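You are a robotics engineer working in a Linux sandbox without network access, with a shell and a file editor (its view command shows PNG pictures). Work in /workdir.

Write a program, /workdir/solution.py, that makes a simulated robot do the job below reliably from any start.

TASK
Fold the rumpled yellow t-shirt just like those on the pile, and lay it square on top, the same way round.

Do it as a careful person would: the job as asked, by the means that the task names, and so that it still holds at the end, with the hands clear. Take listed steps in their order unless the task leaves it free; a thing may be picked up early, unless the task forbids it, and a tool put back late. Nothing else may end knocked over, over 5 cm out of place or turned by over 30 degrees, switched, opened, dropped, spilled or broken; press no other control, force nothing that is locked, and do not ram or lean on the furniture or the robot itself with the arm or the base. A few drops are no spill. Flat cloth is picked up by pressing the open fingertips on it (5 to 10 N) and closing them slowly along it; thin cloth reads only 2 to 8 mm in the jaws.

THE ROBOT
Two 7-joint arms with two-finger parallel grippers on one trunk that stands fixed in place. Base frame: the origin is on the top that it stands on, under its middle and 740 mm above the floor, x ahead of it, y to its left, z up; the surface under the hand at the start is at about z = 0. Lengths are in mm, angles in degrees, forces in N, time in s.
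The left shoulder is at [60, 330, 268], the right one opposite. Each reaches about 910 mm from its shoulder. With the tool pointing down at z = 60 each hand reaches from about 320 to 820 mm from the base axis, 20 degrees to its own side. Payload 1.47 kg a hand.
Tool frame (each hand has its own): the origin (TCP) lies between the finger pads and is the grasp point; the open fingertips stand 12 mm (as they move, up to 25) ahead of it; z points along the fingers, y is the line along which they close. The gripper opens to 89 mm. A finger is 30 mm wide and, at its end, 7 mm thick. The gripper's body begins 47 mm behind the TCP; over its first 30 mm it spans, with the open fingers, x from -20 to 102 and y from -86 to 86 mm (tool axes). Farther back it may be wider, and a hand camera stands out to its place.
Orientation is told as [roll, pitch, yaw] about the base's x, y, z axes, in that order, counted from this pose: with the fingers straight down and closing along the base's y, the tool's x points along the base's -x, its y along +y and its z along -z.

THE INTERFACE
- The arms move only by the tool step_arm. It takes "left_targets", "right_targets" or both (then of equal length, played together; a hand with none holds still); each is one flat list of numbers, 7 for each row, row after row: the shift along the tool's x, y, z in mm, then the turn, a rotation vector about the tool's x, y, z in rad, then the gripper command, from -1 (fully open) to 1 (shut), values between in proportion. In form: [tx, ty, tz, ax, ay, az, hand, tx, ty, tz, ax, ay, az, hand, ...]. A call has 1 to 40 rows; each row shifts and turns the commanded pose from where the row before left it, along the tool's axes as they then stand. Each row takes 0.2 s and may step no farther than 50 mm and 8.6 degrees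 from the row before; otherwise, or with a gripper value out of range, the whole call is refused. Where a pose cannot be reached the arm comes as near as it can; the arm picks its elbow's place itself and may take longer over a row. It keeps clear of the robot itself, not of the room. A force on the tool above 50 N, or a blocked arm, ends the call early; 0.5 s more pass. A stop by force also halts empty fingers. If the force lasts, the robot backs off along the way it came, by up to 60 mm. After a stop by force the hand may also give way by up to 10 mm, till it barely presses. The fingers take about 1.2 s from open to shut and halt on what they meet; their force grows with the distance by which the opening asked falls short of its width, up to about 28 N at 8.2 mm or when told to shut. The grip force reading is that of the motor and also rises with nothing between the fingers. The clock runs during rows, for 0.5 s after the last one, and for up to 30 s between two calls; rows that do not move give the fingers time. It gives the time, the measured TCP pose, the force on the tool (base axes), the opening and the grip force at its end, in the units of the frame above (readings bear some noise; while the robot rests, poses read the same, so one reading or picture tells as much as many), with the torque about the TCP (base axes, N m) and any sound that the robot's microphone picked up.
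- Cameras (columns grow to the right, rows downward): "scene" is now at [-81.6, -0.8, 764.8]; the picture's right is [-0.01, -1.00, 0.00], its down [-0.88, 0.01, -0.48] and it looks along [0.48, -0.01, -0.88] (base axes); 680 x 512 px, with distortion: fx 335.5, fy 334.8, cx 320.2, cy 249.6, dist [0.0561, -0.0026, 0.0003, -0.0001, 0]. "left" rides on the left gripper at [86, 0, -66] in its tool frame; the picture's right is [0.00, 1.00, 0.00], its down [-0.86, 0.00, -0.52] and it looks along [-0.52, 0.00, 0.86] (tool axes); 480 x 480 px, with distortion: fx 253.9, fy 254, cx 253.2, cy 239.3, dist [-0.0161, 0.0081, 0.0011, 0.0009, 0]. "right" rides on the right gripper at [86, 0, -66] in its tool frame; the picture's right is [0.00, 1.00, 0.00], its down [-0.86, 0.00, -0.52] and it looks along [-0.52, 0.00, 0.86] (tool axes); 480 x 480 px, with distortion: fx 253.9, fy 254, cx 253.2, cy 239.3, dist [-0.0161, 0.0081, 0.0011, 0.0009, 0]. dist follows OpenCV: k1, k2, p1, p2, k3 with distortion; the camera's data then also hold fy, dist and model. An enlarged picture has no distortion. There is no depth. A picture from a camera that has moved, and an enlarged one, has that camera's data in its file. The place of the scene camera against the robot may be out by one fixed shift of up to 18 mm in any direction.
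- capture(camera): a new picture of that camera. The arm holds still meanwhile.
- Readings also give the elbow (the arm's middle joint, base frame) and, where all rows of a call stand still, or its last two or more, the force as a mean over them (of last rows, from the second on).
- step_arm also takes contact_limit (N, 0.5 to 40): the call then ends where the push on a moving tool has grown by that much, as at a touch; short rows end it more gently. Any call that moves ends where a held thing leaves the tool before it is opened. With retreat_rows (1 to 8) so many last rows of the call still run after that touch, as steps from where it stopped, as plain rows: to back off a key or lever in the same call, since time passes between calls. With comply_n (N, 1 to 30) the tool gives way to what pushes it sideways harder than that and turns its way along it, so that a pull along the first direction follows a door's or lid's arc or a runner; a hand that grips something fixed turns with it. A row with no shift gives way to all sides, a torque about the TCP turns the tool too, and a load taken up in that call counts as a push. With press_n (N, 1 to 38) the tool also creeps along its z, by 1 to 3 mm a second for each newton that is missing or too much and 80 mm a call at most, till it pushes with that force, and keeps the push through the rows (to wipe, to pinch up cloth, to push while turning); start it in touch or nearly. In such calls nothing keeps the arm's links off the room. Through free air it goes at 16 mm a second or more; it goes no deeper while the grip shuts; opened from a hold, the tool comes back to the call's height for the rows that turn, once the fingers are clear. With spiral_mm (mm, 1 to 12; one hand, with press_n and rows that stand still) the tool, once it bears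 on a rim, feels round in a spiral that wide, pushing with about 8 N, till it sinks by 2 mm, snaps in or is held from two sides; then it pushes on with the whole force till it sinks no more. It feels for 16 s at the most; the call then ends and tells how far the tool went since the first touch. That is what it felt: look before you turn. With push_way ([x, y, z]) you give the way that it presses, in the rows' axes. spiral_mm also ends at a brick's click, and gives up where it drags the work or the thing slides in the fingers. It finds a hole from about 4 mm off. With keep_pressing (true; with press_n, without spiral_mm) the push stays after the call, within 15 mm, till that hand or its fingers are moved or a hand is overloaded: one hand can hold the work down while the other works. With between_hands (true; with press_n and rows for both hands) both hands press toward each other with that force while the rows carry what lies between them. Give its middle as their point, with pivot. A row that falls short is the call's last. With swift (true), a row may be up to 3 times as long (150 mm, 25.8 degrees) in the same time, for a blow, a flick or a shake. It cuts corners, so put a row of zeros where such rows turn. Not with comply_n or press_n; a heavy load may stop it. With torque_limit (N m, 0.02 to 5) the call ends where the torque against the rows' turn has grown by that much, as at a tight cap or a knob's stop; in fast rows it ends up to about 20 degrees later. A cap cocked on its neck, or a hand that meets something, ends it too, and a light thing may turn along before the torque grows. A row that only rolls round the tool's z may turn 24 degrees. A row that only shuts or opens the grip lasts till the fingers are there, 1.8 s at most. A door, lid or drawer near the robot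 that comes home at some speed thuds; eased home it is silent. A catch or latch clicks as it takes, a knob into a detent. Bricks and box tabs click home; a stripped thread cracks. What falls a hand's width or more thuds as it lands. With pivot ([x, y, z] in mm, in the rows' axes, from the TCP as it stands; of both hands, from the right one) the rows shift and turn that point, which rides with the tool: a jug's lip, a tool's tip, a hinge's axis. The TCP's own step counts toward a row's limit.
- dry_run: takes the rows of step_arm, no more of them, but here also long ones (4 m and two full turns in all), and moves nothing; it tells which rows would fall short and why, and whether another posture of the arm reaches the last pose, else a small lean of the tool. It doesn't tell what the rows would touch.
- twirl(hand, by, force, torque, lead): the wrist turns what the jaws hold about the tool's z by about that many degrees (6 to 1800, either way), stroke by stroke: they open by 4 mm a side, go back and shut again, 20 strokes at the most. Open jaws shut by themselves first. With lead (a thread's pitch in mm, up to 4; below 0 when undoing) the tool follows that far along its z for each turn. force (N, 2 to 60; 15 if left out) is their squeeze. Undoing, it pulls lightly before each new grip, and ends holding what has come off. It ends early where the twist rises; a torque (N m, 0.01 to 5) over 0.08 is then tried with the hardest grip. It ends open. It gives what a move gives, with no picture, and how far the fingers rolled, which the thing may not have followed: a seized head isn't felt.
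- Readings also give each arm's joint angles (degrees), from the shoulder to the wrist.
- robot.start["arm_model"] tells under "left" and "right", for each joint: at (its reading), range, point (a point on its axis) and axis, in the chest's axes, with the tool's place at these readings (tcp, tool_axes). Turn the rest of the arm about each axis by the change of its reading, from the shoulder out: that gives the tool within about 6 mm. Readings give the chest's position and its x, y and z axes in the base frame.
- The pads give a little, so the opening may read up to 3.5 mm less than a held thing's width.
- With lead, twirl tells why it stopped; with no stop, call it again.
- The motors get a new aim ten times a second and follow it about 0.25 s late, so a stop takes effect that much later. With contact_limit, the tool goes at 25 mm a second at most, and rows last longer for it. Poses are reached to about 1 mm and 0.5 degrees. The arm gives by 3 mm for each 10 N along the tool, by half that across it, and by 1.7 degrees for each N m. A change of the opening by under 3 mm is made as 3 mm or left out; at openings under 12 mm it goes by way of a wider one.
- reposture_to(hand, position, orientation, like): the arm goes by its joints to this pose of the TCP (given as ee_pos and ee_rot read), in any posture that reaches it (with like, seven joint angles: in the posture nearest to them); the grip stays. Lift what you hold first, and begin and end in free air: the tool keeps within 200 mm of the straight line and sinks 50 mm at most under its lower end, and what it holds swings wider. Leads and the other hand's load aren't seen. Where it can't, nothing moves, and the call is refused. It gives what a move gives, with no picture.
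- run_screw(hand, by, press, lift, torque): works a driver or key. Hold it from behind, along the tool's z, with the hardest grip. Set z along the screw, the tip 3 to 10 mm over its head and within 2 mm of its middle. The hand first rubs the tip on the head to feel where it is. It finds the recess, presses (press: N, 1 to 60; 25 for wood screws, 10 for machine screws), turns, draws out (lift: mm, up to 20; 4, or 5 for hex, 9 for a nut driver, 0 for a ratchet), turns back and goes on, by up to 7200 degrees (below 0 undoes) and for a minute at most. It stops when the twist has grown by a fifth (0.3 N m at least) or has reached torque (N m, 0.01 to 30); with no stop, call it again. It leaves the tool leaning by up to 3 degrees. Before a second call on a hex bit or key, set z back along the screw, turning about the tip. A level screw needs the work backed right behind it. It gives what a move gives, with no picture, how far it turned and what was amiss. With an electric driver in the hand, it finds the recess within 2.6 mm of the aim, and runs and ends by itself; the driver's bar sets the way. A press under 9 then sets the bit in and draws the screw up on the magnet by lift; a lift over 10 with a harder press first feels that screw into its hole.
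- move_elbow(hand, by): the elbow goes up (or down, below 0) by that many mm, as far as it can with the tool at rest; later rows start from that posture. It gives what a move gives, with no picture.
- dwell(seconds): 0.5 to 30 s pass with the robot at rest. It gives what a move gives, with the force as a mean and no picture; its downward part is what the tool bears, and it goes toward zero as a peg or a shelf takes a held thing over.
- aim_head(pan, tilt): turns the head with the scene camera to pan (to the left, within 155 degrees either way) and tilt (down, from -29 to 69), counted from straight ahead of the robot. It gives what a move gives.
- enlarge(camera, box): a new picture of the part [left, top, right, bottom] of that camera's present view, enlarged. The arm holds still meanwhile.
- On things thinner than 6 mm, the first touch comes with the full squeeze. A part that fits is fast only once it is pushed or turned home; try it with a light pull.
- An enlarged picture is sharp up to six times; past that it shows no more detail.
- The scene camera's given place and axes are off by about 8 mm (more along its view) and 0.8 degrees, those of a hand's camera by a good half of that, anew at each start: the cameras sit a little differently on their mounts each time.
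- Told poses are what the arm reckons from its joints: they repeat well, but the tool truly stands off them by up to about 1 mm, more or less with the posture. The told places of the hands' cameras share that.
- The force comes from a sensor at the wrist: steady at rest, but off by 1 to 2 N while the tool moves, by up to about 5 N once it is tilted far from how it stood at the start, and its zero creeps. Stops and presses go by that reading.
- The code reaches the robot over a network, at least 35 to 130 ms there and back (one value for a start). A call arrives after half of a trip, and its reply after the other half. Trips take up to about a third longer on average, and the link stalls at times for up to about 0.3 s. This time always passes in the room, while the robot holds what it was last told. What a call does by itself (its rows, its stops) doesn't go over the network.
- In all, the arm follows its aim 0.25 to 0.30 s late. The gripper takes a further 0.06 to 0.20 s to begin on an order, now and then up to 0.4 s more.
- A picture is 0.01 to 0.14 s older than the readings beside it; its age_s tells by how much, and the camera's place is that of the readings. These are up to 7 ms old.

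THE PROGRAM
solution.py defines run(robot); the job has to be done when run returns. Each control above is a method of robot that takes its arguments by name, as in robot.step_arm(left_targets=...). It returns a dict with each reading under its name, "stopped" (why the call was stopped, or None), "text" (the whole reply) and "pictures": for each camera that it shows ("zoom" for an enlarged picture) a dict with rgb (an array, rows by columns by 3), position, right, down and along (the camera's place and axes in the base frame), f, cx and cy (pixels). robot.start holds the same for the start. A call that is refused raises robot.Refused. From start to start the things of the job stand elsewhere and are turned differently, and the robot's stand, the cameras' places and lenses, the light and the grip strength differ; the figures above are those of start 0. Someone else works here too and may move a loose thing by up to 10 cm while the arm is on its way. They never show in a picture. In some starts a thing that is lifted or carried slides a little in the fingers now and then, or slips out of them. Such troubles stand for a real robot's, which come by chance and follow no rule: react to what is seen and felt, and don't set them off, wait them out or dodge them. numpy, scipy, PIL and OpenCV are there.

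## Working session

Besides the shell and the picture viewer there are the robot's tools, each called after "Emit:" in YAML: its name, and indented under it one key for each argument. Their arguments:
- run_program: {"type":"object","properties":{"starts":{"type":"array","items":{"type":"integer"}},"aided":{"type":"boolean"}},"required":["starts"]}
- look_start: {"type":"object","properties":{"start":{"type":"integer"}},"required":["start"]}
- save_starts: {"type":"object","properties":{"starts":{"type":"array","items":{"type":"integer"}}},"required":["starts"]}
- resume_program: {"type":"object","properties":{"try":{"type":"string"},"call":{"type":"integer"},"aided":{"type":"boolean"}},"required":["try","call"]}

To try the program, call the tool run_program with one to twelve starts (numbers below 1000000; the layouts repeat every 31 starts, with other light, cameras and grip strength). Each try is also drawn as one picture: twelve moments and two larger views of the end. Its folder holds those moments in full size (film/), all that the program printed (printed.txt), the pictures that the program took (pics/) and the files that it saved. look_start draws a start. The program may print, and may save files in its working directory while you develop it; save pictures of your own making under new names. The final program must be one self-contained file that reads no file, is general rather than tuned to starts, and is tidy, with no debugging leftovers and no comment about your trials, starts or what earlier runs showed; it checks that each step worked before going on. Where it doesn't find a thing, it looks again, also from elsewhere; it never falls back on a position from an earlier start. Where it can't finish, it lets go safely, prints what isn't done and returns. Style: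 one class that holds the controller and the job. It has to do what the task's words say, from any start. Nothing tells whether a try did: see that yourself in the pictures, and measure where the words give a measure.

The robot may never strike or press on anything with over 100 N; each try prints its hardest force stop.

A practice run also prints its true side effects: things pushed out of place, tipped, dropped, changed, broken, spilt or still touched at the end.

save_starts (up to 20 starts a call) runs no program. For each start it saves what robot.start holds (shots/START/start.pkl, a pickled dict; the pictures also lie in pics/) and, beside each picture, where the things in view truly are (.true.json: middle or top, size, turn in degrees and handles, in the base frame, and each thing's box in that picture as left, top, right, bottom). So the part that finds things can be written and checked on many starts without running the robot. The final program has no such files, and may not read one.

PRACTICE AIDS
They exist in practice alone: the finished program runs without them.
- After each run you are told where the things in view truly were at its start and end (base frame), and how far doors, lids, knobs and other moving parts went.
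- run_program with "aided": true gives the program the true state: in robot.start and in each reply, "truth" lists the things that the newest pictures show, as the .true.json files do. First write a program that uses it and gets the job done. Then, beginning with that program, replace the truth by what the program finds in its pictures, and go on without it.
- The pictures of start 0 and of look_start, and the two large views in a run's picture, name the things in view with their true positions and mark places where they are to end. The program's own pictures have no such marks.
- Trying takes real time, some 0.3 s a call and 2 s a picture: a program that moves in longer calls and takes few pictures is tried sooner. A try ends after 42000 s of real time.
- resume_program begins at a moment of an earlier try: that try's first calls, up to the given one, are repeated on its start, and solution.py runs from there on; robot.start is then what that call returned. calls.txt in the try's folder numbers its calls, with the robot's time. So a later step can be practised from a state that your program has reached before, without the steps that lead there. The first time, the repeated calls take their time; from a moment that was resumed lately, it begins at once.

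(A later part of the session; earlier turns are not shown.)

```bash
cd /workdir/dev; sed -n 1,420p job.py
```

```text
    def edges(self, cloth, shirt, stations):
        """The cloth's edges at each distance along a frame: the left one under 1, the right one under -1."""
        across = np.arange(-500, 501.0)
        points = np.stack(np.meshgrid(stations, across, indexing="ij"), -1)
        inside = self.lookup(cloth, placed(points, shirt[:2], shirt[2])) > 0.5
        return {1: across[::-1][inside[:, ::-1].argmax(1)] * inside.any(1), -1: across[inside.argmax(1)] * inside.any(1)}

    def ends(self, cloth, shirt, offsets):
        """The cloth's ends at each distance to the left of a frame: the far one under 1, the near one under -1."""
        return self.edges(cloth, shirt - [0, 0, 90], -np.asarray(offsets))

    def daisy_place(self, daisy, shirt, height):
        """Where on the shirt its daisy shows, if it lies at that height; None unless most of it does."""
        if daisy.sum() * CELL ** 2 < 0.75 * DAISY_AREA:
            return None
        return local(self.shadow(at_height(self.grid[daisy].mean(0), 4.0), height), shirt[:2], shirt[2])

    def hem_corner(self, cloth, shirt, side):
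        """The tip and direction of the cloth's corner at one end of the hem."""
        points = local(self.outline(cloth), shirt[:2], shirt[2])
        score = points @ unit(135 * side) - 2 * np.maximum(length(points - SHIRT_SIDE[0] * side) - 70, 0)
        return placed(points[score > score.max() - 3].mean(0), shirt[:2], shirt[2]), shirt[2] + 135 * side

    def sleeve(self, cloth, shirt, side):
        """The tip and direction of the outermost cloth that can be pinched on one side, at the sleeves' level."""
        places = self.grid[self.inside_by(cloth) > 20]
        points = local(places, shirt[:2], shirt[2])
        score = (side * points[:, 1] - 0.02 * (points[:, 0] - SLEEVE) ** 2
                 - 4 * np.maximum(55 - self.lookup(self.from_pile, places), 0))
        direction = shirt[2] + 90 * side
        return places[score.argmax()] + 20 * unit(direction), direction

    def free_tips(self, cloth):
        """The tips of the cloth that are in plain sight and away from the hands."""
        hidden = self.hidden()
        return [tip for tip in self.tips(cloth) if not self.lookup(hidden, tip[0] + 10 * unit(tip[1]))
                and all(length(tip[0] - self.pose[hand][:2]) > 70 for hand in HANDS if self.holds(hand))]

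    def find_hem(self, cloth, holder=None):
        """Seek a straight edge of the hem's length between free square corners, else between one and the holder.

        Returns the corner (tip, direction) that each hand has to take for both to hold the hem, or None.
        """
        depth, hidden = self.inside_by(cloth), self.hidden()
        square = [tip[:2] for tip in self.free_tips(cloth) if tip[2] < 120]
        free = [(a[0], b[0], 308, dict(zip(HANDS, sorted((a, b), key=lambda tip: -tip[0][1]))))
                for a, b in itertools.combinations(square, 2)]
        held = [(tip[0], self.pose[holder][:2], 284, {OTHER[holder]: tip}) for tip in square if holder]

        def flaw(edge):
            a, b, expected, corners = edge
            between = np.linspace(a, b, 21)[2:-2]
            astray = np.abs(self.lookup(depth, between)) * (self.lookup(hidden, between) < 0.5)
            skew = max(abs(abs(wrap(direction - bearing(a + b - 2 * tip))) - 133) for tip, direction in corners.values())
            flaws = np.array([abs(length(b - a) - expected) / 32, astray.max() / 16, skew / 19])
            self.note("hem?", a, b.round(), flaws.round(2))
            return 0.8 * flaws.max() + 0.2 * flaws.mean()

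        for edges in (free, held):
            least, best = min(((flaw(edge), edge[3]) for edge in edges), key=lambda pair: pair[0], default=(1, None))
            if least < 1:
                return best
        return None

    def look(self, around):
        """Masks of the shirt and its daisy, from an enlarged picture that takes in the given points of the table."""
        picture = self.zoom(at_height(self.hull(around)[:, None] + 90 * unit(np.arange(0, 360, 45)), 0.0))
        cloth, daisy = self.see_shirt(picture)
        self.note("look", picture)
        if cloth.sum() * CELL ** 2 < 12000:
            raise Lost("the shirt is not where it was laid")
        return cloth, daisy

    def search(self, find):
        """What find(picture) gives; where that is None, it is tried with the head and the empty hands turned aside."""
        found = find(self.capture())
        if found is None:
            for pan, y in ((-25, 160), (25, 160), (0, 560)):
                self.move({hand: self.goal(hand, [340, y * SIDE[hand]]) for hand in HANDS}, 80)
                found = find(self.aim(pan))
                if found is not None:
                    break
            self.move({hand: self.parked(hand) for hand in HANDS}, 80)
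            self.aim(0)
        return found

    def see_heap(self, picture):
        """The mask of the shirt, wherever on the table it lies, or None."""
        cloth, _ = self.see_shirt(picture)
        return self.look(self.grid[cloth])[0] if cloth.sum() * CELL ** 2 > 14000 else None

    def see_pile(self, picture):
        rough = self.find_pile(picture, PILE_TOP)
        if rough is None:
            return None
        picture = self.zoom(at_height(rough[:2] + 200 * unit(np.arange(0, 360, 45)), PILE_TOP))
        self.note("pile picture", picture)
        return self.find_pile(picture, PILE_TOP)

    def locate_pile(self):
        """Find the pile, also after it has been moved, and map the room round it."""
        pile = self.search(self.see_pile)
        if pile is None:
            raise GiveUp("the pile is not in sight") if self.pile is None else Lost("the pile is covered")
        self.pile = pile
        self.map_room()

    def watch_pile(self):
        """Follow the pile if someone has moved it."""
        picture = self.capture()
        rough = self.find_pile(picture, PILE_TOP)
        if rough is not None and length(rough[:2] - self.pile[:2]) > 25:
            pile = self.see_pile(picture)
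            if pile is not None:
                self.pile = pile
                self.map_room()

    # -------------------------------------------------------------- planning
    # A frame is [x, y, direction]. Cloth that is laid out trails from the frame's origin along its
    # direction. Its way is 1 if the left hand is on the frame's left, else -1.

    def map_room(self):
        """Maps of how much room there is for cloth and for each hand, on the table and high above it."""
        self.from_pile = -self.inside_by(self.fill(placed(FOLDED_OUTLINE * PILE_SIZE, self.pile[:2], self.pile[2])))
        from_post = length(self.grid - [30, 0])
        radius = {hand: length(self.grid - SHOULDER[hand]) for hand in HANDS}
        self.clear = np.minimum.reduce([self.from_pile - 20, from_post - 70, radius["left"] - 80, radius["right"] - 80,
                                        self.grid[..., 0] - 60])
        self.room = np.minimum.reduce([self.clear, self.table + 5, -self.inside_by(self.pile_shadow(4.0, 10))])
        for hand in HANDS:
            self.aloft[hand] = np.minimum.reduce([radius[OTHER[hand]] - 210, from_post - 135, radius[hand] - 165,
                                                  0.6 * (790 - radius[hand]), self.grid[..., 0] - 100])
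            self.ease[hand] = np.minimum.reduce([self.aloft[hand], self.from_pile - 55, self.table - 15])
        self.way = min((1, -1), key=lambda way: max(
            length(placed([0, 50 * way * SIDE[hand]], self.pile[:2], self.pile[2]) - SHOULDER[hand]) for hand in HANDS))
        self.stage = self.place_to_drape(480, 280)

    @staticmethod
    def arms_apart(points):
        """How far apart the arms are, seen from above, with the hands at these points; negative if they cross."""
        gaps, crossed = [], True
        for hand in HANDS:
            reach = points[hand] - SHOULDER[hand]
            other = local(points[OTHER[hand]], SHOULDER[hand], bearing(reach))
            gaps.append(np.hypot(np.maximum(other[..., 0] - length(reach), 0), other[..., 1]))
            crossed = crossed & (SIDE[hand] * other[..., 1] > 0)
        return np.minimum(*gaps) * np.where(crossed, -1, 1)

    def best_place(self, liked, turns, margins):
        """The frame, facing liked plus one of the turns, that leaves the most room; and what its lack of room costs.

        margins(at, apart) lists the margins. at(map, points) is the map's least value at points of the
        frame, and apart(points) is the room between the arms with each hand at its point.
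        """
        origins = self.grid[100:420:6, 160:641:6].reshape(-1, 2)
        best = None
        for turn in turns:
            def at(plan, points):
                cells = np.round((placed(points, origins[:, None], liked + turn) - PLAN_CORNER) / CELL).astype(int)
                return plan[tuple(np.clip(cells[..., i], 0, PLAN_SHAPE[i] - 1) for i in (0, 1))].min(-1)

            def apart(points):
                return self.arms_apart({hand: placed(points[hand], origins, liked + turn) for hand in HANDS}) - 110

            values = np.array(margins(at, apart))
            cost = (np.maximum(45 - values, 0) ** 2 + 6 * np.minimum(values, 0) ** 2).sum(0)
            cost += 0.01 * origins[:, 1] ** 2 + 0.5 * turn ** 2
            i = np.argmin(cost)
            if best is None or cost[i] < best[1]:
                best = np.r_[origins[i], liked + turn], cost[i], values[:, i]
        self.note("place", best[0], round(best[1]), best[2].round())
        return best[:2]

    def place_to_draw(self, hand):
        """Where one hand can drag the hanging shirt out, from the frame's origin along its direction."""
        from_other = length(self.grid - self.parked(OTHER[hand])[:2]) - 190
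        return self.best_place(90 * SIDE[hand], np.arange(-60, 61, 15), lambda at, apart: [
            at(self.room, [[x, y] for x in (-30, 100, 200) for y in (-100, 100)]), at(self.clear, [[300, 0]]) + 25,
            at(self.aloft[hand], [[0, 0]]) - 70, at(self.aloft[hand], [[DRAW, 0]]) - 30, at(from_other, [[0, 0]]),
            at(self.ease[OTHER[hand]], [[40, -60], [40, 60]]) - 30, apart({hand: [DRAW, 0], OTHER[hand]: [60, 0]})])[0]

    def place_to_drape(self, width, drop):
        """Where the hands can lay the stretched shirt out and reach its far corners."""
        side = {hand: SIDE[hand] * width / 2 for hand in HANDS}
        return self.best_place(0, np.arange(-40, 41, 10), lambda at, apart: [
            at(self.room, cover([[0, width / 2], [drop, width / 3], [drop, -width / 3], [0, -width / 2]])),
            *(at(self.ease[hand], [[0, side[hand]]]) - 10 for hand in HANDS),
            *(at(self.ease[hand], [[drop - 20, 0.6 * side[hand]]]) for hand in HANDS),
            *(at(self.aloft[hand], [[drop + 50, side[hand]]]) + 20 for hand in HANDS)])[0]

    def place_to_swap(self, way):
        """Where, and on what bend, the hem can be put down so that either hand reaches either of its corners."""
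        def place(liked):
            def margins(at, apart):
                values = [at(self.room, cover([[0, 150], [130, 150], [130, -150], [0, -150]])),
                          at(self.clear, [[SWAP_RUN - 80, y] for y in (-120, 0, 120)]) + 20]
                for x, line, plan in ((14, 90 * way, self.ease), (14, -90 * way, self.ease),
                                      (SWAP_RUN, 90 * way + bend, self.aloft)):
                    points = {hand: [x, 0] + 145 * SIDE[hand] * unit(line) for hand in HANDS}
                    values += [apart(points), *(at(plan[hand], [points[hand]]) for hand in HANDS)]
                return values

            bend = wrap(90 - liked - 90 * way) / 2
            return *self.best_place(liked, np.arange(-24, 25, 6), margins), bend

        frame, _, bend = min(place(90), place(-90), key=lambda choice: choice[1])
        return frame, bend

    def place_to_fold(self):
        """Where the shirt can be laid flat and folded, its collar the same way as the pile's."""
        def margins(at, apart):
            values = [at(self.room, cover(SHIRT * [1, 0.9])), at(self.room, SHIRT) + 15,
                      at(self.clear, [[470, t] for t in (-170, 0, 170)]) + 25,
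                      at(self.clear, [[s, t] for s in CREASE_ENDS for t in (-195, 195)]) + 10]
            for hand in HANDS:
                side = self.way * SIDE[hand]
                values += [at(self.ease[hand], [[14, 145 * side], [CROSS_CREASE, 57 * side]]),
                           at(self.aloft[hand], [[SHIRT_DROP + 20, 145 * side]]) + 20]
                ends = [{one: [s, SIDE_CREASE * side] for one, s in zip(order, CREASE_ENDS)}
                        for order in (HANDS, HANDS[::-1])]
                values.append(np.maximum(*(np.minimum.reduce([
                    apart(points), *(at(self.ease[one], [[s, t], [s, -0.7 * t]]) for one, (s, t) in points.items())])
                    for points in ends)))
            return values

        return self.best_place(90 - 90 * self.way, np.arange(-64, 65, 8), margins)[0]

    # -------------------------------------------------------------- handling

    def headings(self, hand, point, direction):
        """The headings at which the jaws close across direction and both fingertips meet the table."""
        arm = bearing(point - SHOULDER[hand])
        lean = length(self.reach_lean(hand, np.r_[point, TIP, 0, 0, 0]))
        slack = np.degrees(np.arcsin(min(1, 5 / max(lean, 1))))
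        twists = wrap(direction - arm + np.array([0, 180]))
        twists += np.clip(wrap(2 * twists) / 2, -slack, slack) - wrap(2 * twists) / 2
        return [arm + twist for twist in twists if abs(twist) < TWIST + 12]

    def facing(self, hand, point, direction, start=None):
        """The heading, reached by the shorter turn, at which the held corner points in direction."""
        heading = (self.pose[hand] if start is None else start)[3]
        arm = bearing(np.asarray(point) - SHOULDER[hand])
        return np.clip(heading + wrap(direction - self.outward[hand] - heading), arm - TWIST, arm + TWIST)

    def tip_pose(self, hand, point, height, heading, lean=(0, 0), opening=0):
        """The pose that brings the fingertips to a point and height."""
        pose = np.r_[point, height + TIP, heading, lean, opening]
        for _ in range(2):
            pose[:3] = np.r_[point, height] - TIP * self.attitude(hand, pose[None])[0].apply([0, 0, 1])
        return pose

    def grip_pose(self, hand, point, heading, lean=(0, 0), level=0):
        """The pose in which the open fingertips stand just over cloth that lies on a level."""
        return self.tip_pose(hand, point, level + 6 + 0.27 * length(lean), heading, lean, PINCH)

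    def ranked(self, options):
        """All pairings of the hands' possible paths, as (cost, paths), first those that suit the arms best.

        Each hand's options are (how much it is disliked, path).
        """
        def rated(hand, dislike, path):
            wound = max(abs(self.twist(hand, pose)) for pose in path)
            cost = (dislike + 0.2 * wound + 4 * max(wound - TWIST, 0) + 0.06 * abs(path[0][3] - self.pose[hand][3])
                    + 4 * max(40 - self.lookup(self.aloft[hand], path[0][:2]), 0))
            return cost, path, np.array([self.arm_balls(hand, pose) for pose in path])

        choices = []
        for left, right in itertools.product(*([rated(hand, *option) for option in options.get(hand, [(0, [self.pose[hand]])])]
                                               for hand in HANDS)):
            gaps = self.clearance(left[2], right[2])
            cost = left[0] + right[0] + max(25 - gaps.min(), 0) + 4 * np.maximum(5 - gaps, 0).sum()
            choices.append((cost, {hand: option[1] for hand, option in zip(HANDS, (left, right)) if hand in options}))
        return sorted(choices, key=lambda choice: choice[0])

    def pinch(self, poses):
        """Set the open fingertips on the cloth, press, and close them slowly along it."""
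        paths = {}
        for hand, pose in poses.items():
            hover = pose[2] + 75
            paths[hand] = [self.clear_of_cloth(hand, hover), self.goal(hand, z=hover, start=pose),
                           self.goal(hand, z=pose[2] + 14, start=pose), pose]
        self.travel(paths, [60, 100, 36, 14])
        for _ in range(3):
            rows = {hand: [self.goal(hand, z=self.pose[hand][2] - 0.2 * (i % 2 == 0), opening=share * self.pose[hand][6])
                           for i, share in enumerate((1, 1, 0.8, 0.6, 0.4, 0.2, 0, 0, 0))] for hand in poses}
            if not self.move(rows, press_n=7):
                break
            for hand in poses:
                self.pose[hand][6] = self.reading[hand + "_gripper_width"]
        for hand in poses:
            self.pose[hand][6] = 0

    def grasp(self, paths):
        """Pinch the cloth where the hands' paths begin."""
        self.pinch({hand: path[0] for hand, path in paths.items()})
        if not all(self.holds(hand) for hand in paths):
            raise Lost("a pinch caught nothing")

    def clear_of_cloth(self, hand, z):
        """The pose at which a hand is at least at height z, and no nearer to its arm's base than is safe there."""
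        offset = self.pose[hand][:2] - SHOULDER[hand]
        point = SHOULDER[hand] + offset * max(1, 175 / length(offset))
        return self.goal(hand, point, max(z, self.pose[hand][2]))

    def carry(self, paths, steps=46):
        """A move at whose end these hands still have to hold the shirt."""
        self.travel(paths, steps, 35)
        if not all(self.holds(hand) for hand in paths):
            raise Lost("the shirt slipped out of the fingers")

    def release(self, hands=HANDS):
        self.move({hand: self.goal(hand, opening=45) for hand in hands})

    def withdraw(self, opening):
        """Open the leaning hands a little and draw them back along their fingers, so that the fold stays put."""
        rise = {hand: opening / 2 * np.sin(np.radians(length(self.pose[hand][4:6]))) for hand in HANDS}
        self.move({hand: [self.goal(hand, z=self.pose[hand][2] + share * rise[hand], opening=opening)
                          for share in (0.5, 1, 1.01)] for hand in HANDS})
        back = {hand: self.pose[hand][:3] - 45 * self.command[hand][1].apply([0, 0, 1]) for hand in HANDS}
        self.move({hand: self.goal(hand, back[hand][:2], back[hand][2]) for hand in HANDS}, 20)
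        self.park()

    def park(self, hands=HANDS):
        options = {hand: [] for hand in hands}
        for hand, rise, share in itertools.product(hands, (100, 50), (1, 0.4)):
            lifted = self.clear_of_cloth(hand, min(max(self.pose[hand][2] + rise, 125), 250))
            lifted[4:6] *= share
            options[hand].append((6 - 0.05 * rise - share, np.linspace(lifted, self.parked(hand), 6)))
        paths = self.ranked(options)[0][1]
        self.move({hand: path[[0, -1]] for hand, path in paths.items()}, [50, 110])
        for hand in hands:
            joints = self.reading[hand + "_joint angles"]
            if max(abs(joints[0]), abs(joints[2])) > 50 or length(self.pose[hand][:3] - self.parked(hand)[:3]) > 30:
                self.set_posture(hand)

    def put_down(self):
        """Lay whatever is held on the free part of the table and take the hands away."""
        holding = [hand for hand in HANDS if self.holds(hand)]
        if any(self.pose[hand][2] > 60 for hand in holding):
            idle = [hand for hand in HANDS if hand not in holding]
            if idle:
                self.release(idle)
                self.park(idle)
            width = np.clip(self.span(), 130, 300) if len(holding) == 2 else 0
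            self.move({hand: [self.clear_of_cloth(hand, 330)] + [
                self.goal(hand, placed([x, SIDE[hand] * width / 2], self.stage[:2], self.stage[2]), z)
                for x, z in ((260, max(self.pose[hand][2], 330)), (60, 70))] for hand in holding})
        self.release()
        self.park()

    # ------------------------------------------------------------- spreading

    def take_corners(self, corners, inset=20, level=0):
        """Pinch a corner (tip, direction) with each given hand, so that it can be turned away from the other hand."""
        points = {hand: corners[hand][0] if hand in corners else self.pose[hand][:2] for hand in HANDS}
        options = {}
        for hand, (tip, direction) in corners.items():
            away = bearing(tip - points[OTHER[hand]]) if len(corners) == 2 or self.holds(OTHER[hand]) else direction
            turn = wrap(away - direction) + wrap(90 * SIDE[hand] - away)
            point = tip - inset * unit(direction)
            options[hand] = [(lean, [self.grip_pose(hand, point, heading, -lean * unit(direction), level),
                                     self.goal(hand, [450, 150 * SIDE[hand]], 500, heading + turn, (0, 0))])
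                             for heading in self.headings(hand, point, direction) for lean in (0, 20)]
        cost, paths = self.ranked(options)[0]
        self.note("take", {hand: np.round(path[0]).tolist() for hand, path in paths.items()}, round(cost))
        for hand, path in paths.items():
            self.outward[hand] = corners[hand][1] - path[0][3]
        self.pinch({hand: path[0] for hand, path in paths.items()})
        weak = [hand for hand in corners if self.reading[hand + "_gripper_width"] < FIRM_GRIP]
        if weak:
            self.release(weak)
            self.grasp({hand: [self.goal(hand, paths[hand][0][:2] - 14 * unit(corners[hand][1]), start=paths[hand][0])]
                        for hand in weak})

    def take_hem(self, cloth, shirt):
        """Pinch the hem's corners of the laid shirt, each with the hand that has to hold it for the last lay."""
        self.take_corners({hand: self.hem_corner(cloth, shirt, self.way * SIDE[hand]) for hand in HANDS})

    def take_tip(self):
        """Pinch the sharpest tip of the crumpled shirt. Returns the hand that holds it."""
        self.watch_pile()
        cloth = self.see_heap(self.scene) if self.over_pile else self.search(self.see_heap)
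        if cloth is None:
            return self.take_off_pile()
        choices = [(angle + 0.5 * max(30 - self.lookup(self.ease[hand], tip), 0) + 0.05 * length(tip - SHOULDER[hand]),
                    hand, tip, direction) for tip, direction, angle in self.tips(cloth) for hand in HANDS
                   if self.lookup(self.ease[hand], tip) > -45]
        if not choices:
            raise GiveUp("no corner of the shirt is within reach")
        _, hand, tip, direction = min(choices, key=lambda choice: choice[0])
        self.take_corners({hand: (tip, direction)}, 23)
        return hand

    def take_off_pile(self):
        """Pinch the shirt where it has been laid on the pile. Returns the hand that holds it."""
        if not self.over_pile:
            raise GiveUp("the shirt is not in sight")
        tip = placed([92, 0], self.pile[:2], self.pile[2])
        hand = min(HANDS, key=lambda hand: abs(length(tip - SHOULDER[hand]) - 420))
        direction = bearing(tip - SHOULDER[hand])
        self.take_corners({hand: (tip, direction)}, 0, self.pile[3] + FOLDED_HEIGHT + 10)
        return hand

    def draw_out(self, hand):
        """Hang the shirt from one hand, drag its lower end over the table and pinch that with the other."""
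        *start, direction = self.place_to_draw(hand)
        top = self.goal(hand, start, 560, self.facing(hand, start, direction), (0, 0))
        self.carry({hand: [self.clear_of_cloth(hand, 240), top]}, 60)
        self.over_pile = False
        self.carry({hand: [self.goal(hand, placed([x, 0], start, direction), z) for x, z in ((15, 490), (DRAW, 250))]}, 36)
        cloth, _ = self.look(placed([[x, y] for x in (-60, DRAW) for y in (-120, 120)], start, direction))
        tips = self.tips(cloth)
        if not tips:
            raise Lost("the shirt's lower end does not show")
        self.take_corners({OTHER[hand]: min(tips, key=lambda tip: tip[0] @ unit(direction) + 0.3 * tip[2])[:2]}, 23)

    def pair(self, middle, z, line, width, splay=0, start=None):
        """Poses of both hands, width apart on a line that runs from the right hand to the left."""
        poses = {}
```

```bash
cd /workdir/dev; sed -n 420,720p job.py; cat log.py exp.py
```

```text
        poses = {}
        for hand in HANDS:
            point, last = middle + SIDE[hand] * width / 2 * unit(line), start and start[hand]
            heading = self.facing(hand, point, line - 90 + SIDE[hand] * (90 + splay), last)
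            poses[hand] = self.goal(hand, point, z, heading, (0, 0))
        return poses

    def span(self):
        return length(self.measured("left")[0] - self.measured("right")[0])

    def swing(self, middle, z, line, width):
        """Poses that take both hands, width apart, to a line in three even stages."""
        left, right = (self.pose[hand][:3] for hand in HANDS)
        first = np.r_[(left + right)[:2] / 2, max(left[2], right[2], 110), bearing(left - right)]
        last = np.r_[middle, z, 90 + wrap(line - 90)]
        first[3] = 90 + wrap(first[3] - 90)
        stages = []
        for share in (0.33, 0.67, 1):
            x, y, z, line = first + share * (last - first)
            stages.append(self.pair(np.array([x, y]), z, line, width, 0, stages[-1] if stages else None))
        return stages

    def hold_up(self):
        """Lift the shirt by both hands and draw it taut. Returns how far it hangs and the way that lays it face up."""
        middle, line = placed([200, 0], self.stage[:2], self.stage[2]), self.stage[2] + 90
        stages = [{hand: self.clear_of_cloth(hand, 70) for hand in HANDS}]
        stages += self.swing(middle, 520, line, max(self.span() - 15, 230))
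        self.carry({hand: [poses[hand] for poses in stages] for hand in HANDS}, [46, 70, 80, 70])
        self.move(self.pair(middle, 520, line, 570), 5, contact_limit=3)
        if not all(self.holds(hand) for hand in HANDS):
            raise Lost("the shirt slipped out of the fingers")
        drop, face_near = self.see_hanging()
        return drop, -1 if face_near else 1

    def lay(self, frame, way, drop, run, splay, bend=0):
        """Drag the hanging shirt down over the table, from run ahead of the frame's origin back to it.

        The hands start turned by bend, and end with the held corners turned outward by splay.
        """
        width, line = self.span() - 8, frame[2] + 90 * way
        stages = self.swing(placed([run, 0], frame[:2], frame[2]), max(drop + 70, 380), line + bend, width)
        for x, z, share in ((run, drop + 20, 0), (170, 180, 0.6), (35, TIP + 24, 1), (0, TIP + 11, 1)):
            stages.append(self.pair(placed([x, 0], frame[:2], frame[2]), z, line + bend * x / run, width,
                                    way * share * splay, stages[-1]))
        for poses, hand in itertools.product(stages[:5], HANDS):
            poses[hand][4] = -np.clip(0.16 * (260 - min(pose[0] for pose in poses.values())), 0, 26)
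        self.carry({hand: [poses[hand] for poses in stages] for hand in HANDS}, [60, 60, 55, 40, 34, 34, 20])

    def drape(self, drop, holder):
        """Lay the stretched shirt out and take its hem if that shows, else the tip that trails farthest.

        The holder is a hand that may keep its corner for the hem. Returns the hands that took a new one.
        """
        drop = np.clip(drop, 240, 450)
        frame = self.place_to_drape(self.span(), drop - 30)
        self.lay(frame, 1, drop, drop + 40, 20)
        cloth, _ = self.look(placed([[x, y] for x in (0, 340) for y in (-240, 240)], frame[:2], frame[2]))
        corners, inset = self.find_hem(cloth, holder), 20
        if corners is None:
            tips = self.free_tips(cloth)
            if not tips:
                raise Lost("no corner of the shirt lies free")
            tip = max(tips, key=lambda tip: local(tip[0], frame[:2], frame[2])[0] - 0.7 * tip[2])
            corners, inset = {min(HANDS, key=lambda hand: length(tip[0] - self.pose[hand][:2])): tip[:2]}, 23
        self.release(list(corners))
        self.take_corners(corners, inset)
        return list(corners)

    def lay_by_hem(self, frame, way, run, bend=0):
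        """Lay the shirt out by its hem and let go. Returns its mask and that of its daisy."""
        self.lay(np.r_[placed([14, 0], frame[:2], frame[2]), frame[2]], way, SHIRT_DROP, run, 40, bend)
        self.release()
        self.park()
        self.watch_pile()
        return self.look(placed(SHIRT, frame[:2], frame[2]))

    def swap_hands(self, way):
        """Put the hem down crosswise and take each of its corners with the other hand."""
        frame, bend = self.place_to_swap(way)
        self.take_hem(self.lay_by_hem(frame, way, SWAP_RUN, bend)[0], frame)

    def lay_flat(self, lays):
        """Lay the shirt out to be folded, after so many such lays in a row. Returns its mask and frame.

        If it does not lie flat, it is taken up again, by its hem if little is amiss, else by its sleeves.
        """
        frame = self.place_to_fold()
        cloth, daisy = self.lay_by_hem(frame, self.way, SHIRT_DROP + 15)
        shirt, matched = self.match_shirt(cloth, frame)
        sides = self.edges(cloth, shirt, np.arange(80.0, 231, 15))
        width = (sides[1] - sides[-1]).min()
        place = self.daisy_place(daisy, shirt, 4.0)
        self.note("flat", shirt.round(), round(matched, 2), width, daisy.sum() * CELL ** 2, place)
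        if place is not None and length(place - [DAISY, 0]) < 40:
            if matched > 0.78 - 0.05 * lays and width > 296 - 10 * lays and length(place - [DAISY, 0]) < 16:
                return cloth, shirt
            if lays < 2 and width > 220:
                self.take_hem(cloth, shirt)
                return None
        self.take_corners({hand: self.sleeve(cloth, frame, self.way * SIDE[hand]) for hand in HANDS})
        return None

    def spread(self):
        """Change grips until the hands hold the hem, and lay the shirt flat, face up. Returns its mask and frame."""
        self.draw_out(self.take_tip())
        renewed, swapped, lays = [], False, 0
        for _ in range(GRIPS):
            drop, way = self.hold_up()
            if not (245 < self.span() < 356 and drop > 380):
                renewed, swapped, lays = self.drape(drop, renewed[0] if len(renewed) == 1 else None), False, 0
            elif way != self.way and not swapped and not lays:
                self.swap_hands(way)
                renewed, swapped = [], True
            elif flat := self.lay_flat(lays):
                return flat
            else:
                renewed, lays = [], lays + 1
        raise Lost("the shirt does not come to lie flat")

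    # --------------------------------------------------------------- folding

    def tuck_side(self, cloth, shirt, side, crease, overshoot):
        """Lift one side by the ends of its crease, swing it under and lay the crease back. Returns the new masks."""
        hem = self.ends(cloth, shirt, crease[0] + [-25, 25])[-1].max()
        shoulder = self.ends(cloth, shirt, crease[1] + [-22, 22])[1].min()
        stations = np.clip([hem + 14, shoulder - 8], [10, 360], [80, CREASE_ENDS[1]])
        ends = placed(np.c_[stations, np.interp(stations, CREASE_ENDS, crease)], shirt[:2], shirt[2])
        inward = -unit(shirt[2] + 90 * side)
        arc = ((30, 30, 0), (157, 157, 0), (70 - overshoot, 58, 0.5), (14 - overshoot, 14, 1))
        choices = []
        for order in (HANDS, HANDS[::-1]):
            options = {}
            for hand, point, stretch in zip(order, ends, (-4, 4)):
                taut = point + stretch * unit(shirt[2])
                options[hand] = [(45 - lean, [self.grip_pose(hand, point, heading)] + [
                    self.tip_pose(hand, taut + x * inward, z, heading, share * lean * inward) for x, z, share in arc])
                    for heading in self.headings(hand, point, shirt[2]) for lean in (45, 33, 20)]
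            choices += self.ranked(options)[:3]
        paths = self.in_reach(sorted(choices, key=lambda choice: choice[0]))
        self.note("tuck", side, stations, crease.round())
        self.grasp(paths)
        self.carry({hand: path[1:] for hand, path in paths.items()}, [30, 30, 22, 22])
        self.withdraw(24)
        return self.look(placed(SHIRT, shirt[:2], shirt[2]))

    def folded_edge(self, cloth, shirt, side):
        """Where a folded side runs at the two ends of its crease."""
        stations = np.arange(70.0, 371, 20)
        edge = self.edges(cloth, shirt, stations)[side]
        line = np.polyfit(stations, edge, 1)
        self.note("edge", side, edge.astype(int).tolist(), np.polyval(line, CREASE_ENDS).round())
        if np.abs(edge - np.polyval(line, stations)).max() > 14 or np.abs(side * edge - 92).max() > 40:
            raise Lost("a side did not go under")
        return np.polyval(line, CREASE_ENDS)

    def tuck_sides(self, cloth, shirt):
        """Fold both sides under. Returns the frame of the strip that is left, at its cross crease, and its width."""
        cloth, daisy = self.tuck_side(cloth, shirt, 1, np.full(2, SIDE_CREASE), 14)
        left, place = self.folded_edge(cloth, shirt, 1), self.daisy_place(daisy, shirt, 10.0)
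        half = SIDE_CREASE if place is None else np.interp(place[0], CREASE_ENDS, left) - place[1]
        cloth, daisy = self.tuck_side(cloth, shirt, -1, left - np.clip(half, 76, 98) - SIDE_CREASE, 4)
        left, right = (self.folded_edge(cloth, shirt, side) for side in (1, -1))
        hem, collar = placed(np.c_[CREASE_ENDS, (left + right) / 2], shirt[:2], shirt[2])
        strip = np.r_[hem, shirt[2] + wrap(bearing(collar - hem) - shirt[2])]
        place = self.daisy_place(daisy, strip, 11.0)
        self.note("strip", strip.round(1), (left - right).round(), round(half), place, daisy.sum() * CELL ** 2,
                  np.percentile(local(self.grid[cloth], hem, strip[2])[:, 0], [0.1, 99.95]).round())
        if place is None or abs(place[1]) > 18 or np.abs(left - right - 180).max() > 24:
            raise Lost("the folded sides did not leave an even strip")
        return np.r_[placed([place[0] - DAISY + CROSS_CREASE, 0], hem, strip[2]), strip[2]], (left - right).mean()

    def stack_paths(self, hand, strip, width):
        """The options for a hand to lift the strip by its cross crease and draw it, doubled, onto the pile.

        The hand should not roll about the strip's length on the way, or the side beyond it bulges.
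        """
        side = self.way * SIDE[hand]
        across = side * (width / 2 - CROSS_GRIP)
        point = placed([0, across], strip[:2], strip[2])
        top = self.pile[3]
        pile = np.r_[self.pile[:2], strip[2] + wrap(self.pile[2] - strip[2])]
        above = np.r_[placed([LANDING[0][0], 0], pile[:2], pile[2]), pile[2]]
        stages = [(strip, 0, 50, 0), (strip, 0, top + 245, 0)]
        stages += [(strip + share * (above - strip), 0, top + 250, 0) for share in (0.33, 0.67, 1)]
        stages += [(pile, x, top + z, share) for x, z, share in LANDING]
        directions = np.array([strip[2]] + [stage[0][2] for stage in stages])
        options = []
        for heading, spread, last in itertools.product(self.headings(hand, point, strip[2] + 90), (-8, 2, 12, 20, 28, 36),
                                                       (35, 20, 5, -10, -25)):
            path = [self.grip_pose(hand, point, heading, placed([0, -side * spread], 0, strip[2]))]
            for frame, x, z, share in stages:
                path.append(self.tip_pose(hand, placed([x, across + 2 * side], frame[:2], frame[2]), z,
                                          heading + frame[2] - strip[2], placed([share * last, -side * spread], 0, frame[2])))
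            path = np.array(path)
            tilt, roll = local(path[:, 4:6] + self.reach_lean(hand, path), 0, directions).T
            options.append((2 * np.abs(roll[-len(LANDING):] - roll[0]).max() + 4 * abs(tilt[0]) + abs(spread - 12)
                            + 0.6 * (35 - tilt[-1]) + 0.3 * abs(last - tilt[-1]), path))
        return options

    def in_reach(self, choices):
        """The first of the ranked paths that a dry run finds free, else the very first."""
        for cost, paths in choices[:16]:
            rows = {hand: np.array([self.goal(hand, z=path[0][2] + 75, start=path[0]), *path])
                    for hand, path in paths.items()}
            text = self.robot.dry_run(**{hand + "_targets": self.targets(hand, rows[hand]) for hand in rows})["text"]
            self.note("dry", round(cost), text[:200], {hand: path[-1].round().tolist() for hand, path in paths.items()})
            if "short by" not in text:
                return paths
        return choices[0][1]

    def stack(self, strip, width):
        """Fold the strip in half by lifting it at its middle, lay it on the pile and see that it lies well."""
        self.locate_pile()
        bare = self.survey(self.pile[3])
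        paths = self.in_reach(self.ranked({hand: self.stack_paths(hand, strip, width) for hand in HANDS}))
        self.grasp(paths)
        self.over_pile = True
        self.carry({hand: path[1:7] for hand, path in paths.items()}, [30, 40, 36, 36, 30, 20])
        self.note("carried")
        self.carry({hand: path[7:] for hand, path in paths.items()}, 22)
        self.withdraw(30)
        self.compare(bare, self.survey(self.pile[3] + FOLDED_HEIGHT))

    # -------------------------------------------------------------- checking

    def overlook(self):
        """A picture from a hand's camera held straight over the pile."""
        choices = []
        for hand in HANDS:
            options = []
            for heading in bearing(self.pile[:2] - SHOULDER[hand]) + np.array([0, -50, 50, -95, 95]):
                pose = np.r_[self.pile[:2], 340, heading, 15 * unit(heading), OPEN]
                for _ in range(3):
                    pose[:3] = np.r_[self.pile[:2], 430] - self.attitude(hand, pose[None])[0].apply(HAND_CAMERA)
                options.append((4 * length(self.reach_lean(hand, pose)), [pose]))
            choices += self.ranked({hand: options})[:1]
        (hand, path), = min(choices, key=lambda choice: choice[0])[1].items()
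        self.move({hand: path}, 110)
        picture = self.robot.capture(camera=hand)["pictures"][hand]
        self.note("pile picture", picture)
        self.move({hand: self.parked(hand)}, 110)
        return picture

    def survey(self, height):
        """How far the cloth at that height reaches along each of the pile's four sides, and where its daisy lies."""
        plan = self.resample(self.overlook(), at_height(self.grid, height), np.zeros(6))
        near = (self.from_pile < 90) & (plan.max(-1) > 0)
        yellow, white, heart = self.colours(plan, self.wood_colour(plan, near & (self.from_pile > 30) & (self.table > 60)))
        cloth = self.despeckled(yellow & near)
        daisy = self.largest(self.hugged((white | heart) & near, cloth))
        cloth = self.largest(cv2.dilate(daisy.astype(np.uint8), np.ones((5, 5), np.uint8)).astype(bool) | cloth)
        sides = self.edges(cloth, self.pile[:3], np.arange(-130.0, 131, 2))
        ends = self.ends(cloth, self.pile[:3], np.arange(-110.0, 111, 2))
        reach = np.array([np.percentile(profile, [60, 99]) for profile in (ends[1], -ends[-1], sides[1], -sides[-1])])
        points = local(self.grid[daisy], self.pile[:2], self.pile[2])
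        self.note("survey", reach.round().tolist(), len(points) * CELL ** 2, points.sum(0) / max(len(points), 1))
        return reach, points

    def compare(self, bare, laid):
        """See from the surveys before and after that the shirt lies square on the pile, as neat as those under it."""
        overhang, jut = (laid[0] - bare[0])[:, 1], (laid[0] @ [-1, 1])[1:]
        if len(laid[1]) * CELL ** 2 < 0.8 * DAISY_AREA:
            raise Lost("the shirt's front does not lie smooth on top")
        shift = laid[1].mean(0) - (bare[1].mean(0) if len(bare[1]) else [-DAISY_OFFSET, 0])
        self.note("laid", overhang.round(), jut.round(), shift.round())
        if overhang.max() > 22 or overhang.reshape(2, 2).sum(1).max() > 24 or (np.abs(shift) > [26, 20]).any():
            raise Lost("the shirt does not lie square on the pile")
        if jut.max() > 15:
            raise Lost("cloth sticks out of the pile")

    # ------------------------------------------------------------------- job

    def prepare(self):
        for hand in HANDS:
            self.set_posture(hand)
        self.aim(0)
        self.calibrate()
        self.move({hand: self.parked(hand) for hand in HANDS}, 110)
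        self.find_table(self.capture())
        self.locate_pile()

    def work(self):
        self.prepare()
        for _ in range(ATTEMPTS):
            try:
                self.stack(*self.tuck_sides(*self.spread()))
                return
            except Lost as trouble:
                print(f"Starting over: {trouble}.")
                self.put_down()
            if self.reading["clock"] > LAST_START:
                break
        raise GiveUp("it could not be folded neatly")

    def run(self):
        try:
            self.work()
        except (GiveUp, self.robot.Refused) as reason:
            print(f"The shirt is not folded on the pile: {reason}.")
            if any(self.holds(hand) for hand in self.pose):
                self.put_down()


import time,builtins,pickle
_log=open('log.txt','w')
def print(*a,**k):
    builtins.print(*a,file=_log,**k); _log.flush()
class Timeout(Exception): pass
class Logged(ShirtFolder):
    shots=0
    limit=215
    def note(s,*w):
        if w[0]=='move':
            L=s.reading
            print(f"t={L['clock']} {w[2] or ''} rows={len(next(iter(w[1].values())))} {'STOP '+L['stopped'][:90] if L['stopped'] else ''}")
            bad=False
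            for h,p in w[1].items():
                m=length(s.measured(h)[0]-p[-1][:3]); bad|=m>9 and 'contact_limit' not in w[2]
                print('    ',h[0],np.round(p[-1]).astype(int).tolist(),'at',L[h+'_ee_pos'],'miss',round(m,1),'F',L[h+'_wrist_force'],'w',L[h+'_gripper_width'],L[h+'_finger_force'],'q',np.round(L[h+'_joint angles']).astype(int).tolist())
            T=[x for x in L['text'].split('\n') if x and not x.startswith(('left_','right_','clock','chest','head'))]
            if bad or any('short' in x or 'sound' in x or 'heard' in x for x in T): print('   TEXT',' | '.join(T)[:700])
            if L['clock']>s.limit: raise Timeout()
        elif w[0]=='hem?' and w[3].max()>1.6: pass
        elif w[0]=='zoom': print('zoom')
        elif w[0]=='carried':
            p=(s.pose['left']+s.pose['right'])[:2]/2; s.zoom(at_height(p+170*unit(np.arange(0,360,45)),np.array([40,330]*4)))
        elif w[0] in('look','pile picture'):
            s.shots+=1; name=f"{'L' if w[0]=='look' else 'P'}{s.shots:02d}"; print('dump',name); s.dump(name,pic=w[1])
        else: print(*w)
    def compare(s,a,b):
        try: super().compare(a,b); print('CHECK OK')
        except Lost as e: print('CHECK FAILED',e); raise
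    def dump(s,name,**k):
        pickle.dump(dict(k,err=s.camera_error,wood=s.wood,pile=s.pile,pose=dict(s.pose),reading={a:b for a,b in s.reading.items() if a!='pictures'},scene={a:(b if a!='rgb' else b[:,:,:1]*0) for a,b in s.scene.items()},table=s.table.astype('f2')),open(name+'.pkl','wb'))


def run(robot):
    import traceback
    try: Logged(robot).run()
    except Timeout: print('TIMEOUT')
    except Exception: print(traceback.format_exc())
```

```bash
cd /workdir/dev; sed -n 312,385p core.py; cat k1.py; cat m2.py; cat mock2.py | head -150
```

```text
        picture = self.robot.enlarge(camera="scene", box=np.r_[low, high].astype(int).tolist())["pictures"]["zoom"]
        self.note("zoom")
        return picture

    def plan_view(self, picture, z=4.0):
        """The picture laid out on the level at height z; rows run along x, columns along y."""
        return self.resample(picture, at_height(self.grid, z))

    def shadow(self, points, z):
        """Where the scene camera sees points against the level at height z."""
        eye = np.asarray(self.scene["position"]) + self.camera_error[:3]
        points = np.asarray(points, float)
        return eye[:2] + (points[..., :2] - eye[:2]) * (eye[2] - z) / (eye[2] - points[..., 2:3])

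    @staticmethod
    def lookup(plan, points):
        cells = (np.asarray(points, float) - PLAN_CORNER) / CELL
        return ndimage.map_coordinates(plan, cells.reshape(-1, 2).T, output=float, order=1,
                                       mode="nearest").reshape(cells.shape[:-1])

    @staticmethod
    def fill(polygon):
        mask = np.zeros(PLAN_SHAPE, np.uint8)
        cells = (np.asarray(polygon) - PLAN_CORNER)[:, ::-1] / CELL
        return cv2.fillPoly(mask, [np.round(cells * 16).astype(np.int32)], 1, shift=4) > 0

    @staticmethod
    def hull(points):
        return cv2.convexHull(np.asarray(points, np.float32))[:, 0].astype(float)

    @staticmethod
    def inside_by(mask):
        """Distance to the edge of a mask, positive inside."""
        inside, outside = (cv2.distanceTransform(m.astype(np.uint8), cv2.DIST_L2, 5) for m in (mask, ~mask))
        return np.clip(CELL * (inside - outside) - np.where(mask, 0.5, -0.5) * CELL, -2000, 2000)

    @staticmethod
    def largest(mask):
        labels, count = ndimage.label(mask)
        return labels == 1 + np.argmax(np.bincount(labels.ravel(), minlength=2)[1:]) if count else mask

    @staticmethod
    def despeckled(mask):
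        return cv2.morphologyEx(mask.astype(np.uint8), cv2.MORPH_OPEN, np.ones((3, 3), np.uint8)) > 0

    def hugged(self, mask, cloth):
        """The part of a mask that lies in the holes and narrow bays of the cloth."""
        return self.despeckled(mask & (self.inside_by(self.inside_by(cloth) > -60) > 52))

    def find_fingertips(self, hand, picture):
        """The pixel at which the end of the shut, black fingers shows, or None."""
        position, turn = self.measured(hand)
        across, ahead = np.meshgrid(np.arange(-75.0, 76), np.arange(-75.0, 76), indexing="ij")
        frame = turn.as_matrix()
        points = position + across[..., None] * frame[:, 0] + (ahead + TIP)[..., None] * frame[:, 2]
        light = np.log(self.resample(picture, points).max(-1).astype(np.float32) + 25)
        u, v = np.meshgrid(np.arange(-24, 25), np.arange(-26, 11), indexing="ij")
        finger = np.clip(np.maximum(np.abs(u) - 15, v) + 0.5, 0, 1).astype(np.float32)
        match = cv2.matchTemplate(light, finger, cv2.TM_CCOEFF_NORMED)
        row, column = np.unravel_index(np.argmax(match), match.shape)
        self.note("fingertip", hand, match.max(), row + 24 - 75, column + 26 - 75)
        if match.max() < 0.75:
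            return None
        return position + TIP * frame[:, 2], self.project(picture, points[row + 24, column + 26])

    def calibrate(self):
        """Show the fingertips to the scene camera and correct its place and aim by them."""
        sights = []
        for x, y, z in ((420, 230, 150), (325, 125, 140), (430, 90, 130)):
            poses = {}
            for hand in HANDS:
                position = np.array([x, y * SIDE[hand], z], float)
                ray = position - self.scene["position"]
                ray /= length(ray)
"""kinematic walk through every stage with ideal cloth"""
import sys,numpy as np,time,builtins
import kin,mock
from scipy.spatial.transform import Rotation as Rot
exec(open('/workdir/dev/core.py').read()+open('/workdir/dev/job.py').read())
class KM(mock.Mock):
    taut=500; stage=''; worst={}
    def step_arm(s,left_targets=None,right_targets=None,swift=False,contact_limit=None,press_n=None,**kw):
        A={h:np.array(v,float).reshape(-1,7) for h,v in(('left',left_targets),('right',right_targets)) if v is not None}
        k=3 if swift else 1
        assert len({len(a) for a in A.values()})==1
        for h,a in A.items():
            if not 1<=len(a)<=40 or np.linalg.norm(a[:,:3],axis=1).max()>50*k or np.degrees(np.linalg.norm(a[:,3:6],axis=1).max())>8.6*k or abs(a[:,6]).max()>1 or not np.isfinite(a).all(): raise mock.Refused('rows '+str(a))
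        stop=None; short=set()
        for i in range(len(a)):
            for h,a in A.items():
                p,R=s.cmd[h]; p,R=p+R@a[i,:3],R@Rot.from_rotvec(a[i,3:6]).as_matrix()
                if press_n and i==0: p=p-[0,0,5]
                s.cmd[h]=p,R
                q=s.q[h].copy(); q[2]*=.85; q,e,an=kin.ik(h,p,R,q,25); s.q[h]=q
                if e>3 or an>2:
                    if h not in short: s.issues.append((s.stage,'short',h[0],np.round(p).tolist(),round(e),round(an),np.round(q).astype(int).tolist()))
                    short.add(h); s.cur[h]=kin.fk(h,q)[:2]
                else: s.cur[h]=p,R
                s.w[h]=max((1-a[i,6])*44.4,4)
            s.clock+=.2
            if contact_limit and np.linalg.norm(s.cur['left'][0]-s.cur['right'][0])>s.taut: stop='taut'; break
        for h in short: s.cmd[h]=s.cur[h]
        s.clock+=.6
        return s.reading(stop)
class K(ShirtFolder):
    def note(s,*w):
        if w[0]=='move' and s.pile is not None:
            n=len(next(iter(w[1].values())))
            g=min(s.clearance(*[s.arm_balls(h,w[1][h][i] if h in w[1] else s.pose[h])[None] for h in HANDS])[0] for i in range(n)) if 'contact_limit' not in w[2] else 99
            if g<-8: s.robot.issues.append((s.robot.stage,'gap',round(g),{h[0]:np.round(p[-1]).astype(int).tolist() for h,p in w[1].items()}))
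        if w[0] in('side','pair'): s.costs.append((w[-2],*[int(length(p[4:6])) for p in w[-1].values()]))
    def see_hanging(s): return 450,False
    def look(s,a): return s.cloth,s.cloth
FULL=sys.argv[1]=='f'
for k in map(int,sys.argv[2:]):
    m=KM(k); s=K(m); s.costs=[]; s.prepare(); t=m.clock
    def st(n): m.stage=n
    try:
      if FULL:
        st('drape'); s.take_corners({h:(np.array([380,120.*SIDE[h]+s.stage[1]*.5]),90*SIDE[h]) for h in HANDS}); m.taut=455; s.hold_up()
        f=s.place_to_drape(455,250); s.lay(f,1,280,320,20); s.release(['left'])
        st('hem'); s.take_corners({'left':(placed([215,-35],f[:2],f[2]),f[2]+5)}); m.taut=300; s.hold_up()
        st('swap'); f,b=s.place_to_swap(-s.way); s.cloth=s.fill(placed(SHIRT,f[:2],f[2])); s.swap_hands(-s.way); s.hold_up()
        st('lay'); f=s.place_to_fold(); s.lay_by_hem(f,-s.way,SHIRT_DROP+15)
      else: f=s.place_to_fold()
      sh=SHIRT.copy(); sh[:,1]=sh[:,1].clip(-200,260); sh[:,0]=sh[:,0].clip(15,500); s.cloth=s.fill(placed(sh,f[:2],f[2]))
      st('side1'); s.fold_side(s.cloth,f,1,[88,88]); st('side2'); s.fold_side(s.cloth,f,-1,[-88,-88])
      sh[:,1]=sh[:,1].clip(-88,88); c=s.fill(placed(sh,f[:2],f[2])); sh[:,0]=sh[:,0].clip(220,500); s.cloth=s.fill(placed(sh,f[:2],f[2]))
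      st('hemfold'); s.fold_hem(c,f)
      st('stack'); s.stack(f)
    except Lost as e: m.issues.append((m.stage,'LOST',str(e)))
    print('==',k,'way',s.way,'t',round(t),round(m.clock),f.round(),s.costs)
    for i in m.issues: print('    ',*i)
    sys.stdout.flush()
import mock,sys,os,runpy,shutil,numpy as np,traceback
st=int(sys.argv[1]); out=f'/tmp/mock/start{st}'; shutil.rmtree(out,ignore_errors=True); os.makedirs(out); os.chdir(out)
G={}; exec(open('/workdir/solution.py').read(),G)
if len(sys.argv)>2:
    m=mock.Mock(st,out,flat=np.array([400,0,0.])); s=G['Logged'](m); s.limit=2000; s.prepare(); fr=np.array([185,0,0.])
    c,d=s.look(G['placed'](G['SHIRT'],np.array([185,0]),0)); sh,ok=s.match_shirt(c,fr); print(sh,ok)
    strip=s.fill(G['placed'](np.array([[0,88],[440,88],[440,-88],[0,-88]]),sh[:2],sh[2]))
    def fake():
        look=s.look; s.look=lambda a:(strip,strip); s.fold_side=lambda *a:strip
        try: print(s.fold_sides(c,sh)[1])
        finally: s.look=look; del s.fold_side
    def retake():
        s.lay_by_hem=lambda *a:(c,c); s.place_to_fold=lambda:fr; print(s.lay_face_down()); del s.lay_by_hem,s.place_to_fold
    for f in (retake,s.put_down,lambda:s.fold_sides(c,sh),fake,lambda:s.fold_hem(strip,sh),lambda:s.stack(sh),s.check_stack,s.take_off_pile,s.put_down,s.take_tip,s.put_down):
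        try: f()
        except G['Lost'] as e: print('lost',e)
else:
    m=mock.Mock(st,out); G['run'](m)
print(m.clock,len(m.issues))
"""later stages only: the flat shirt is put where the planner wants it"""
import sys,os,shutil,time,numpy as np,traceback
import mock,kin
for a in sys.argv[1:]:
    st=int(a.rstrip('n')); far=not a.endswith('n')
    out=f'/tmp/mock/start{a}'; shutil.rmtree(out,ignore_errors=True); os.makedirs(out); os.chdir(out)
    G={}; exec(open('/workdir/solution.py').read(),G)
    m=mock.Mock(st,out); s=G['Exp'](m); gaps=[]
    try:
        s.prepare(); F=s.place_to_fold(far)[0]
        def put():
            m.X=np.c_[G['placed'](m.V*[1,-1],F[:2],F[2]),np.full(len(m.V),2.)]; m.vel=m.X*0
        put()
        cloth,d=s.look(); sh,_=s.match_shirt(cloth,[F])
        corners=sorted((s.corner(cloth,sh,[0,159*k],135*k) for k in(1,-1)),key=lambda c:-c[0][1])
        s.take_corners(dict(zip(G['HANDS'],corners)))
        s.see_hanging=lambda a,b:(450,3000*far)
        s.lay_flat(); put(); cloth,d=s.look(); sh,_=s.match_shirt(cloth,[F])
        strip,cloth=s.fold_sides(sh,cloth)
        V=m.V.copy(); V[:,1]=np.where(abs(V[:,1])>90,np.sign(V[:,1])*180-V[:,1],V[:,1])
        m.X=np.c_[G['placed'](V*[1,-1],F[:2],F[2]),np.full(len(m.V),2.)]; cloth,d=s.look()
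        s.fold_in_half(F,cloth)
        V[:,0]=218+abs(V[:,0]-218); m.X=np.c_[G['placed'](V*[1,-1],F[:2],F[2]),np.full(len(m.V),2.)]
        s.stack(*s.measure_bundle(F))
    except Exception as e: print(traceback.format_exc().splitlines()[-1] if isinstance(e,G['Lost']) else traceback.format_exc())
    print('==',a,'clock',round(m.clock),'issues',len(m.issues),[l.split()[:4 if l[1]!='a' else 2] for l in open('log.txt') if l.split() and l.split()[0] in('side','half','stack')])
```

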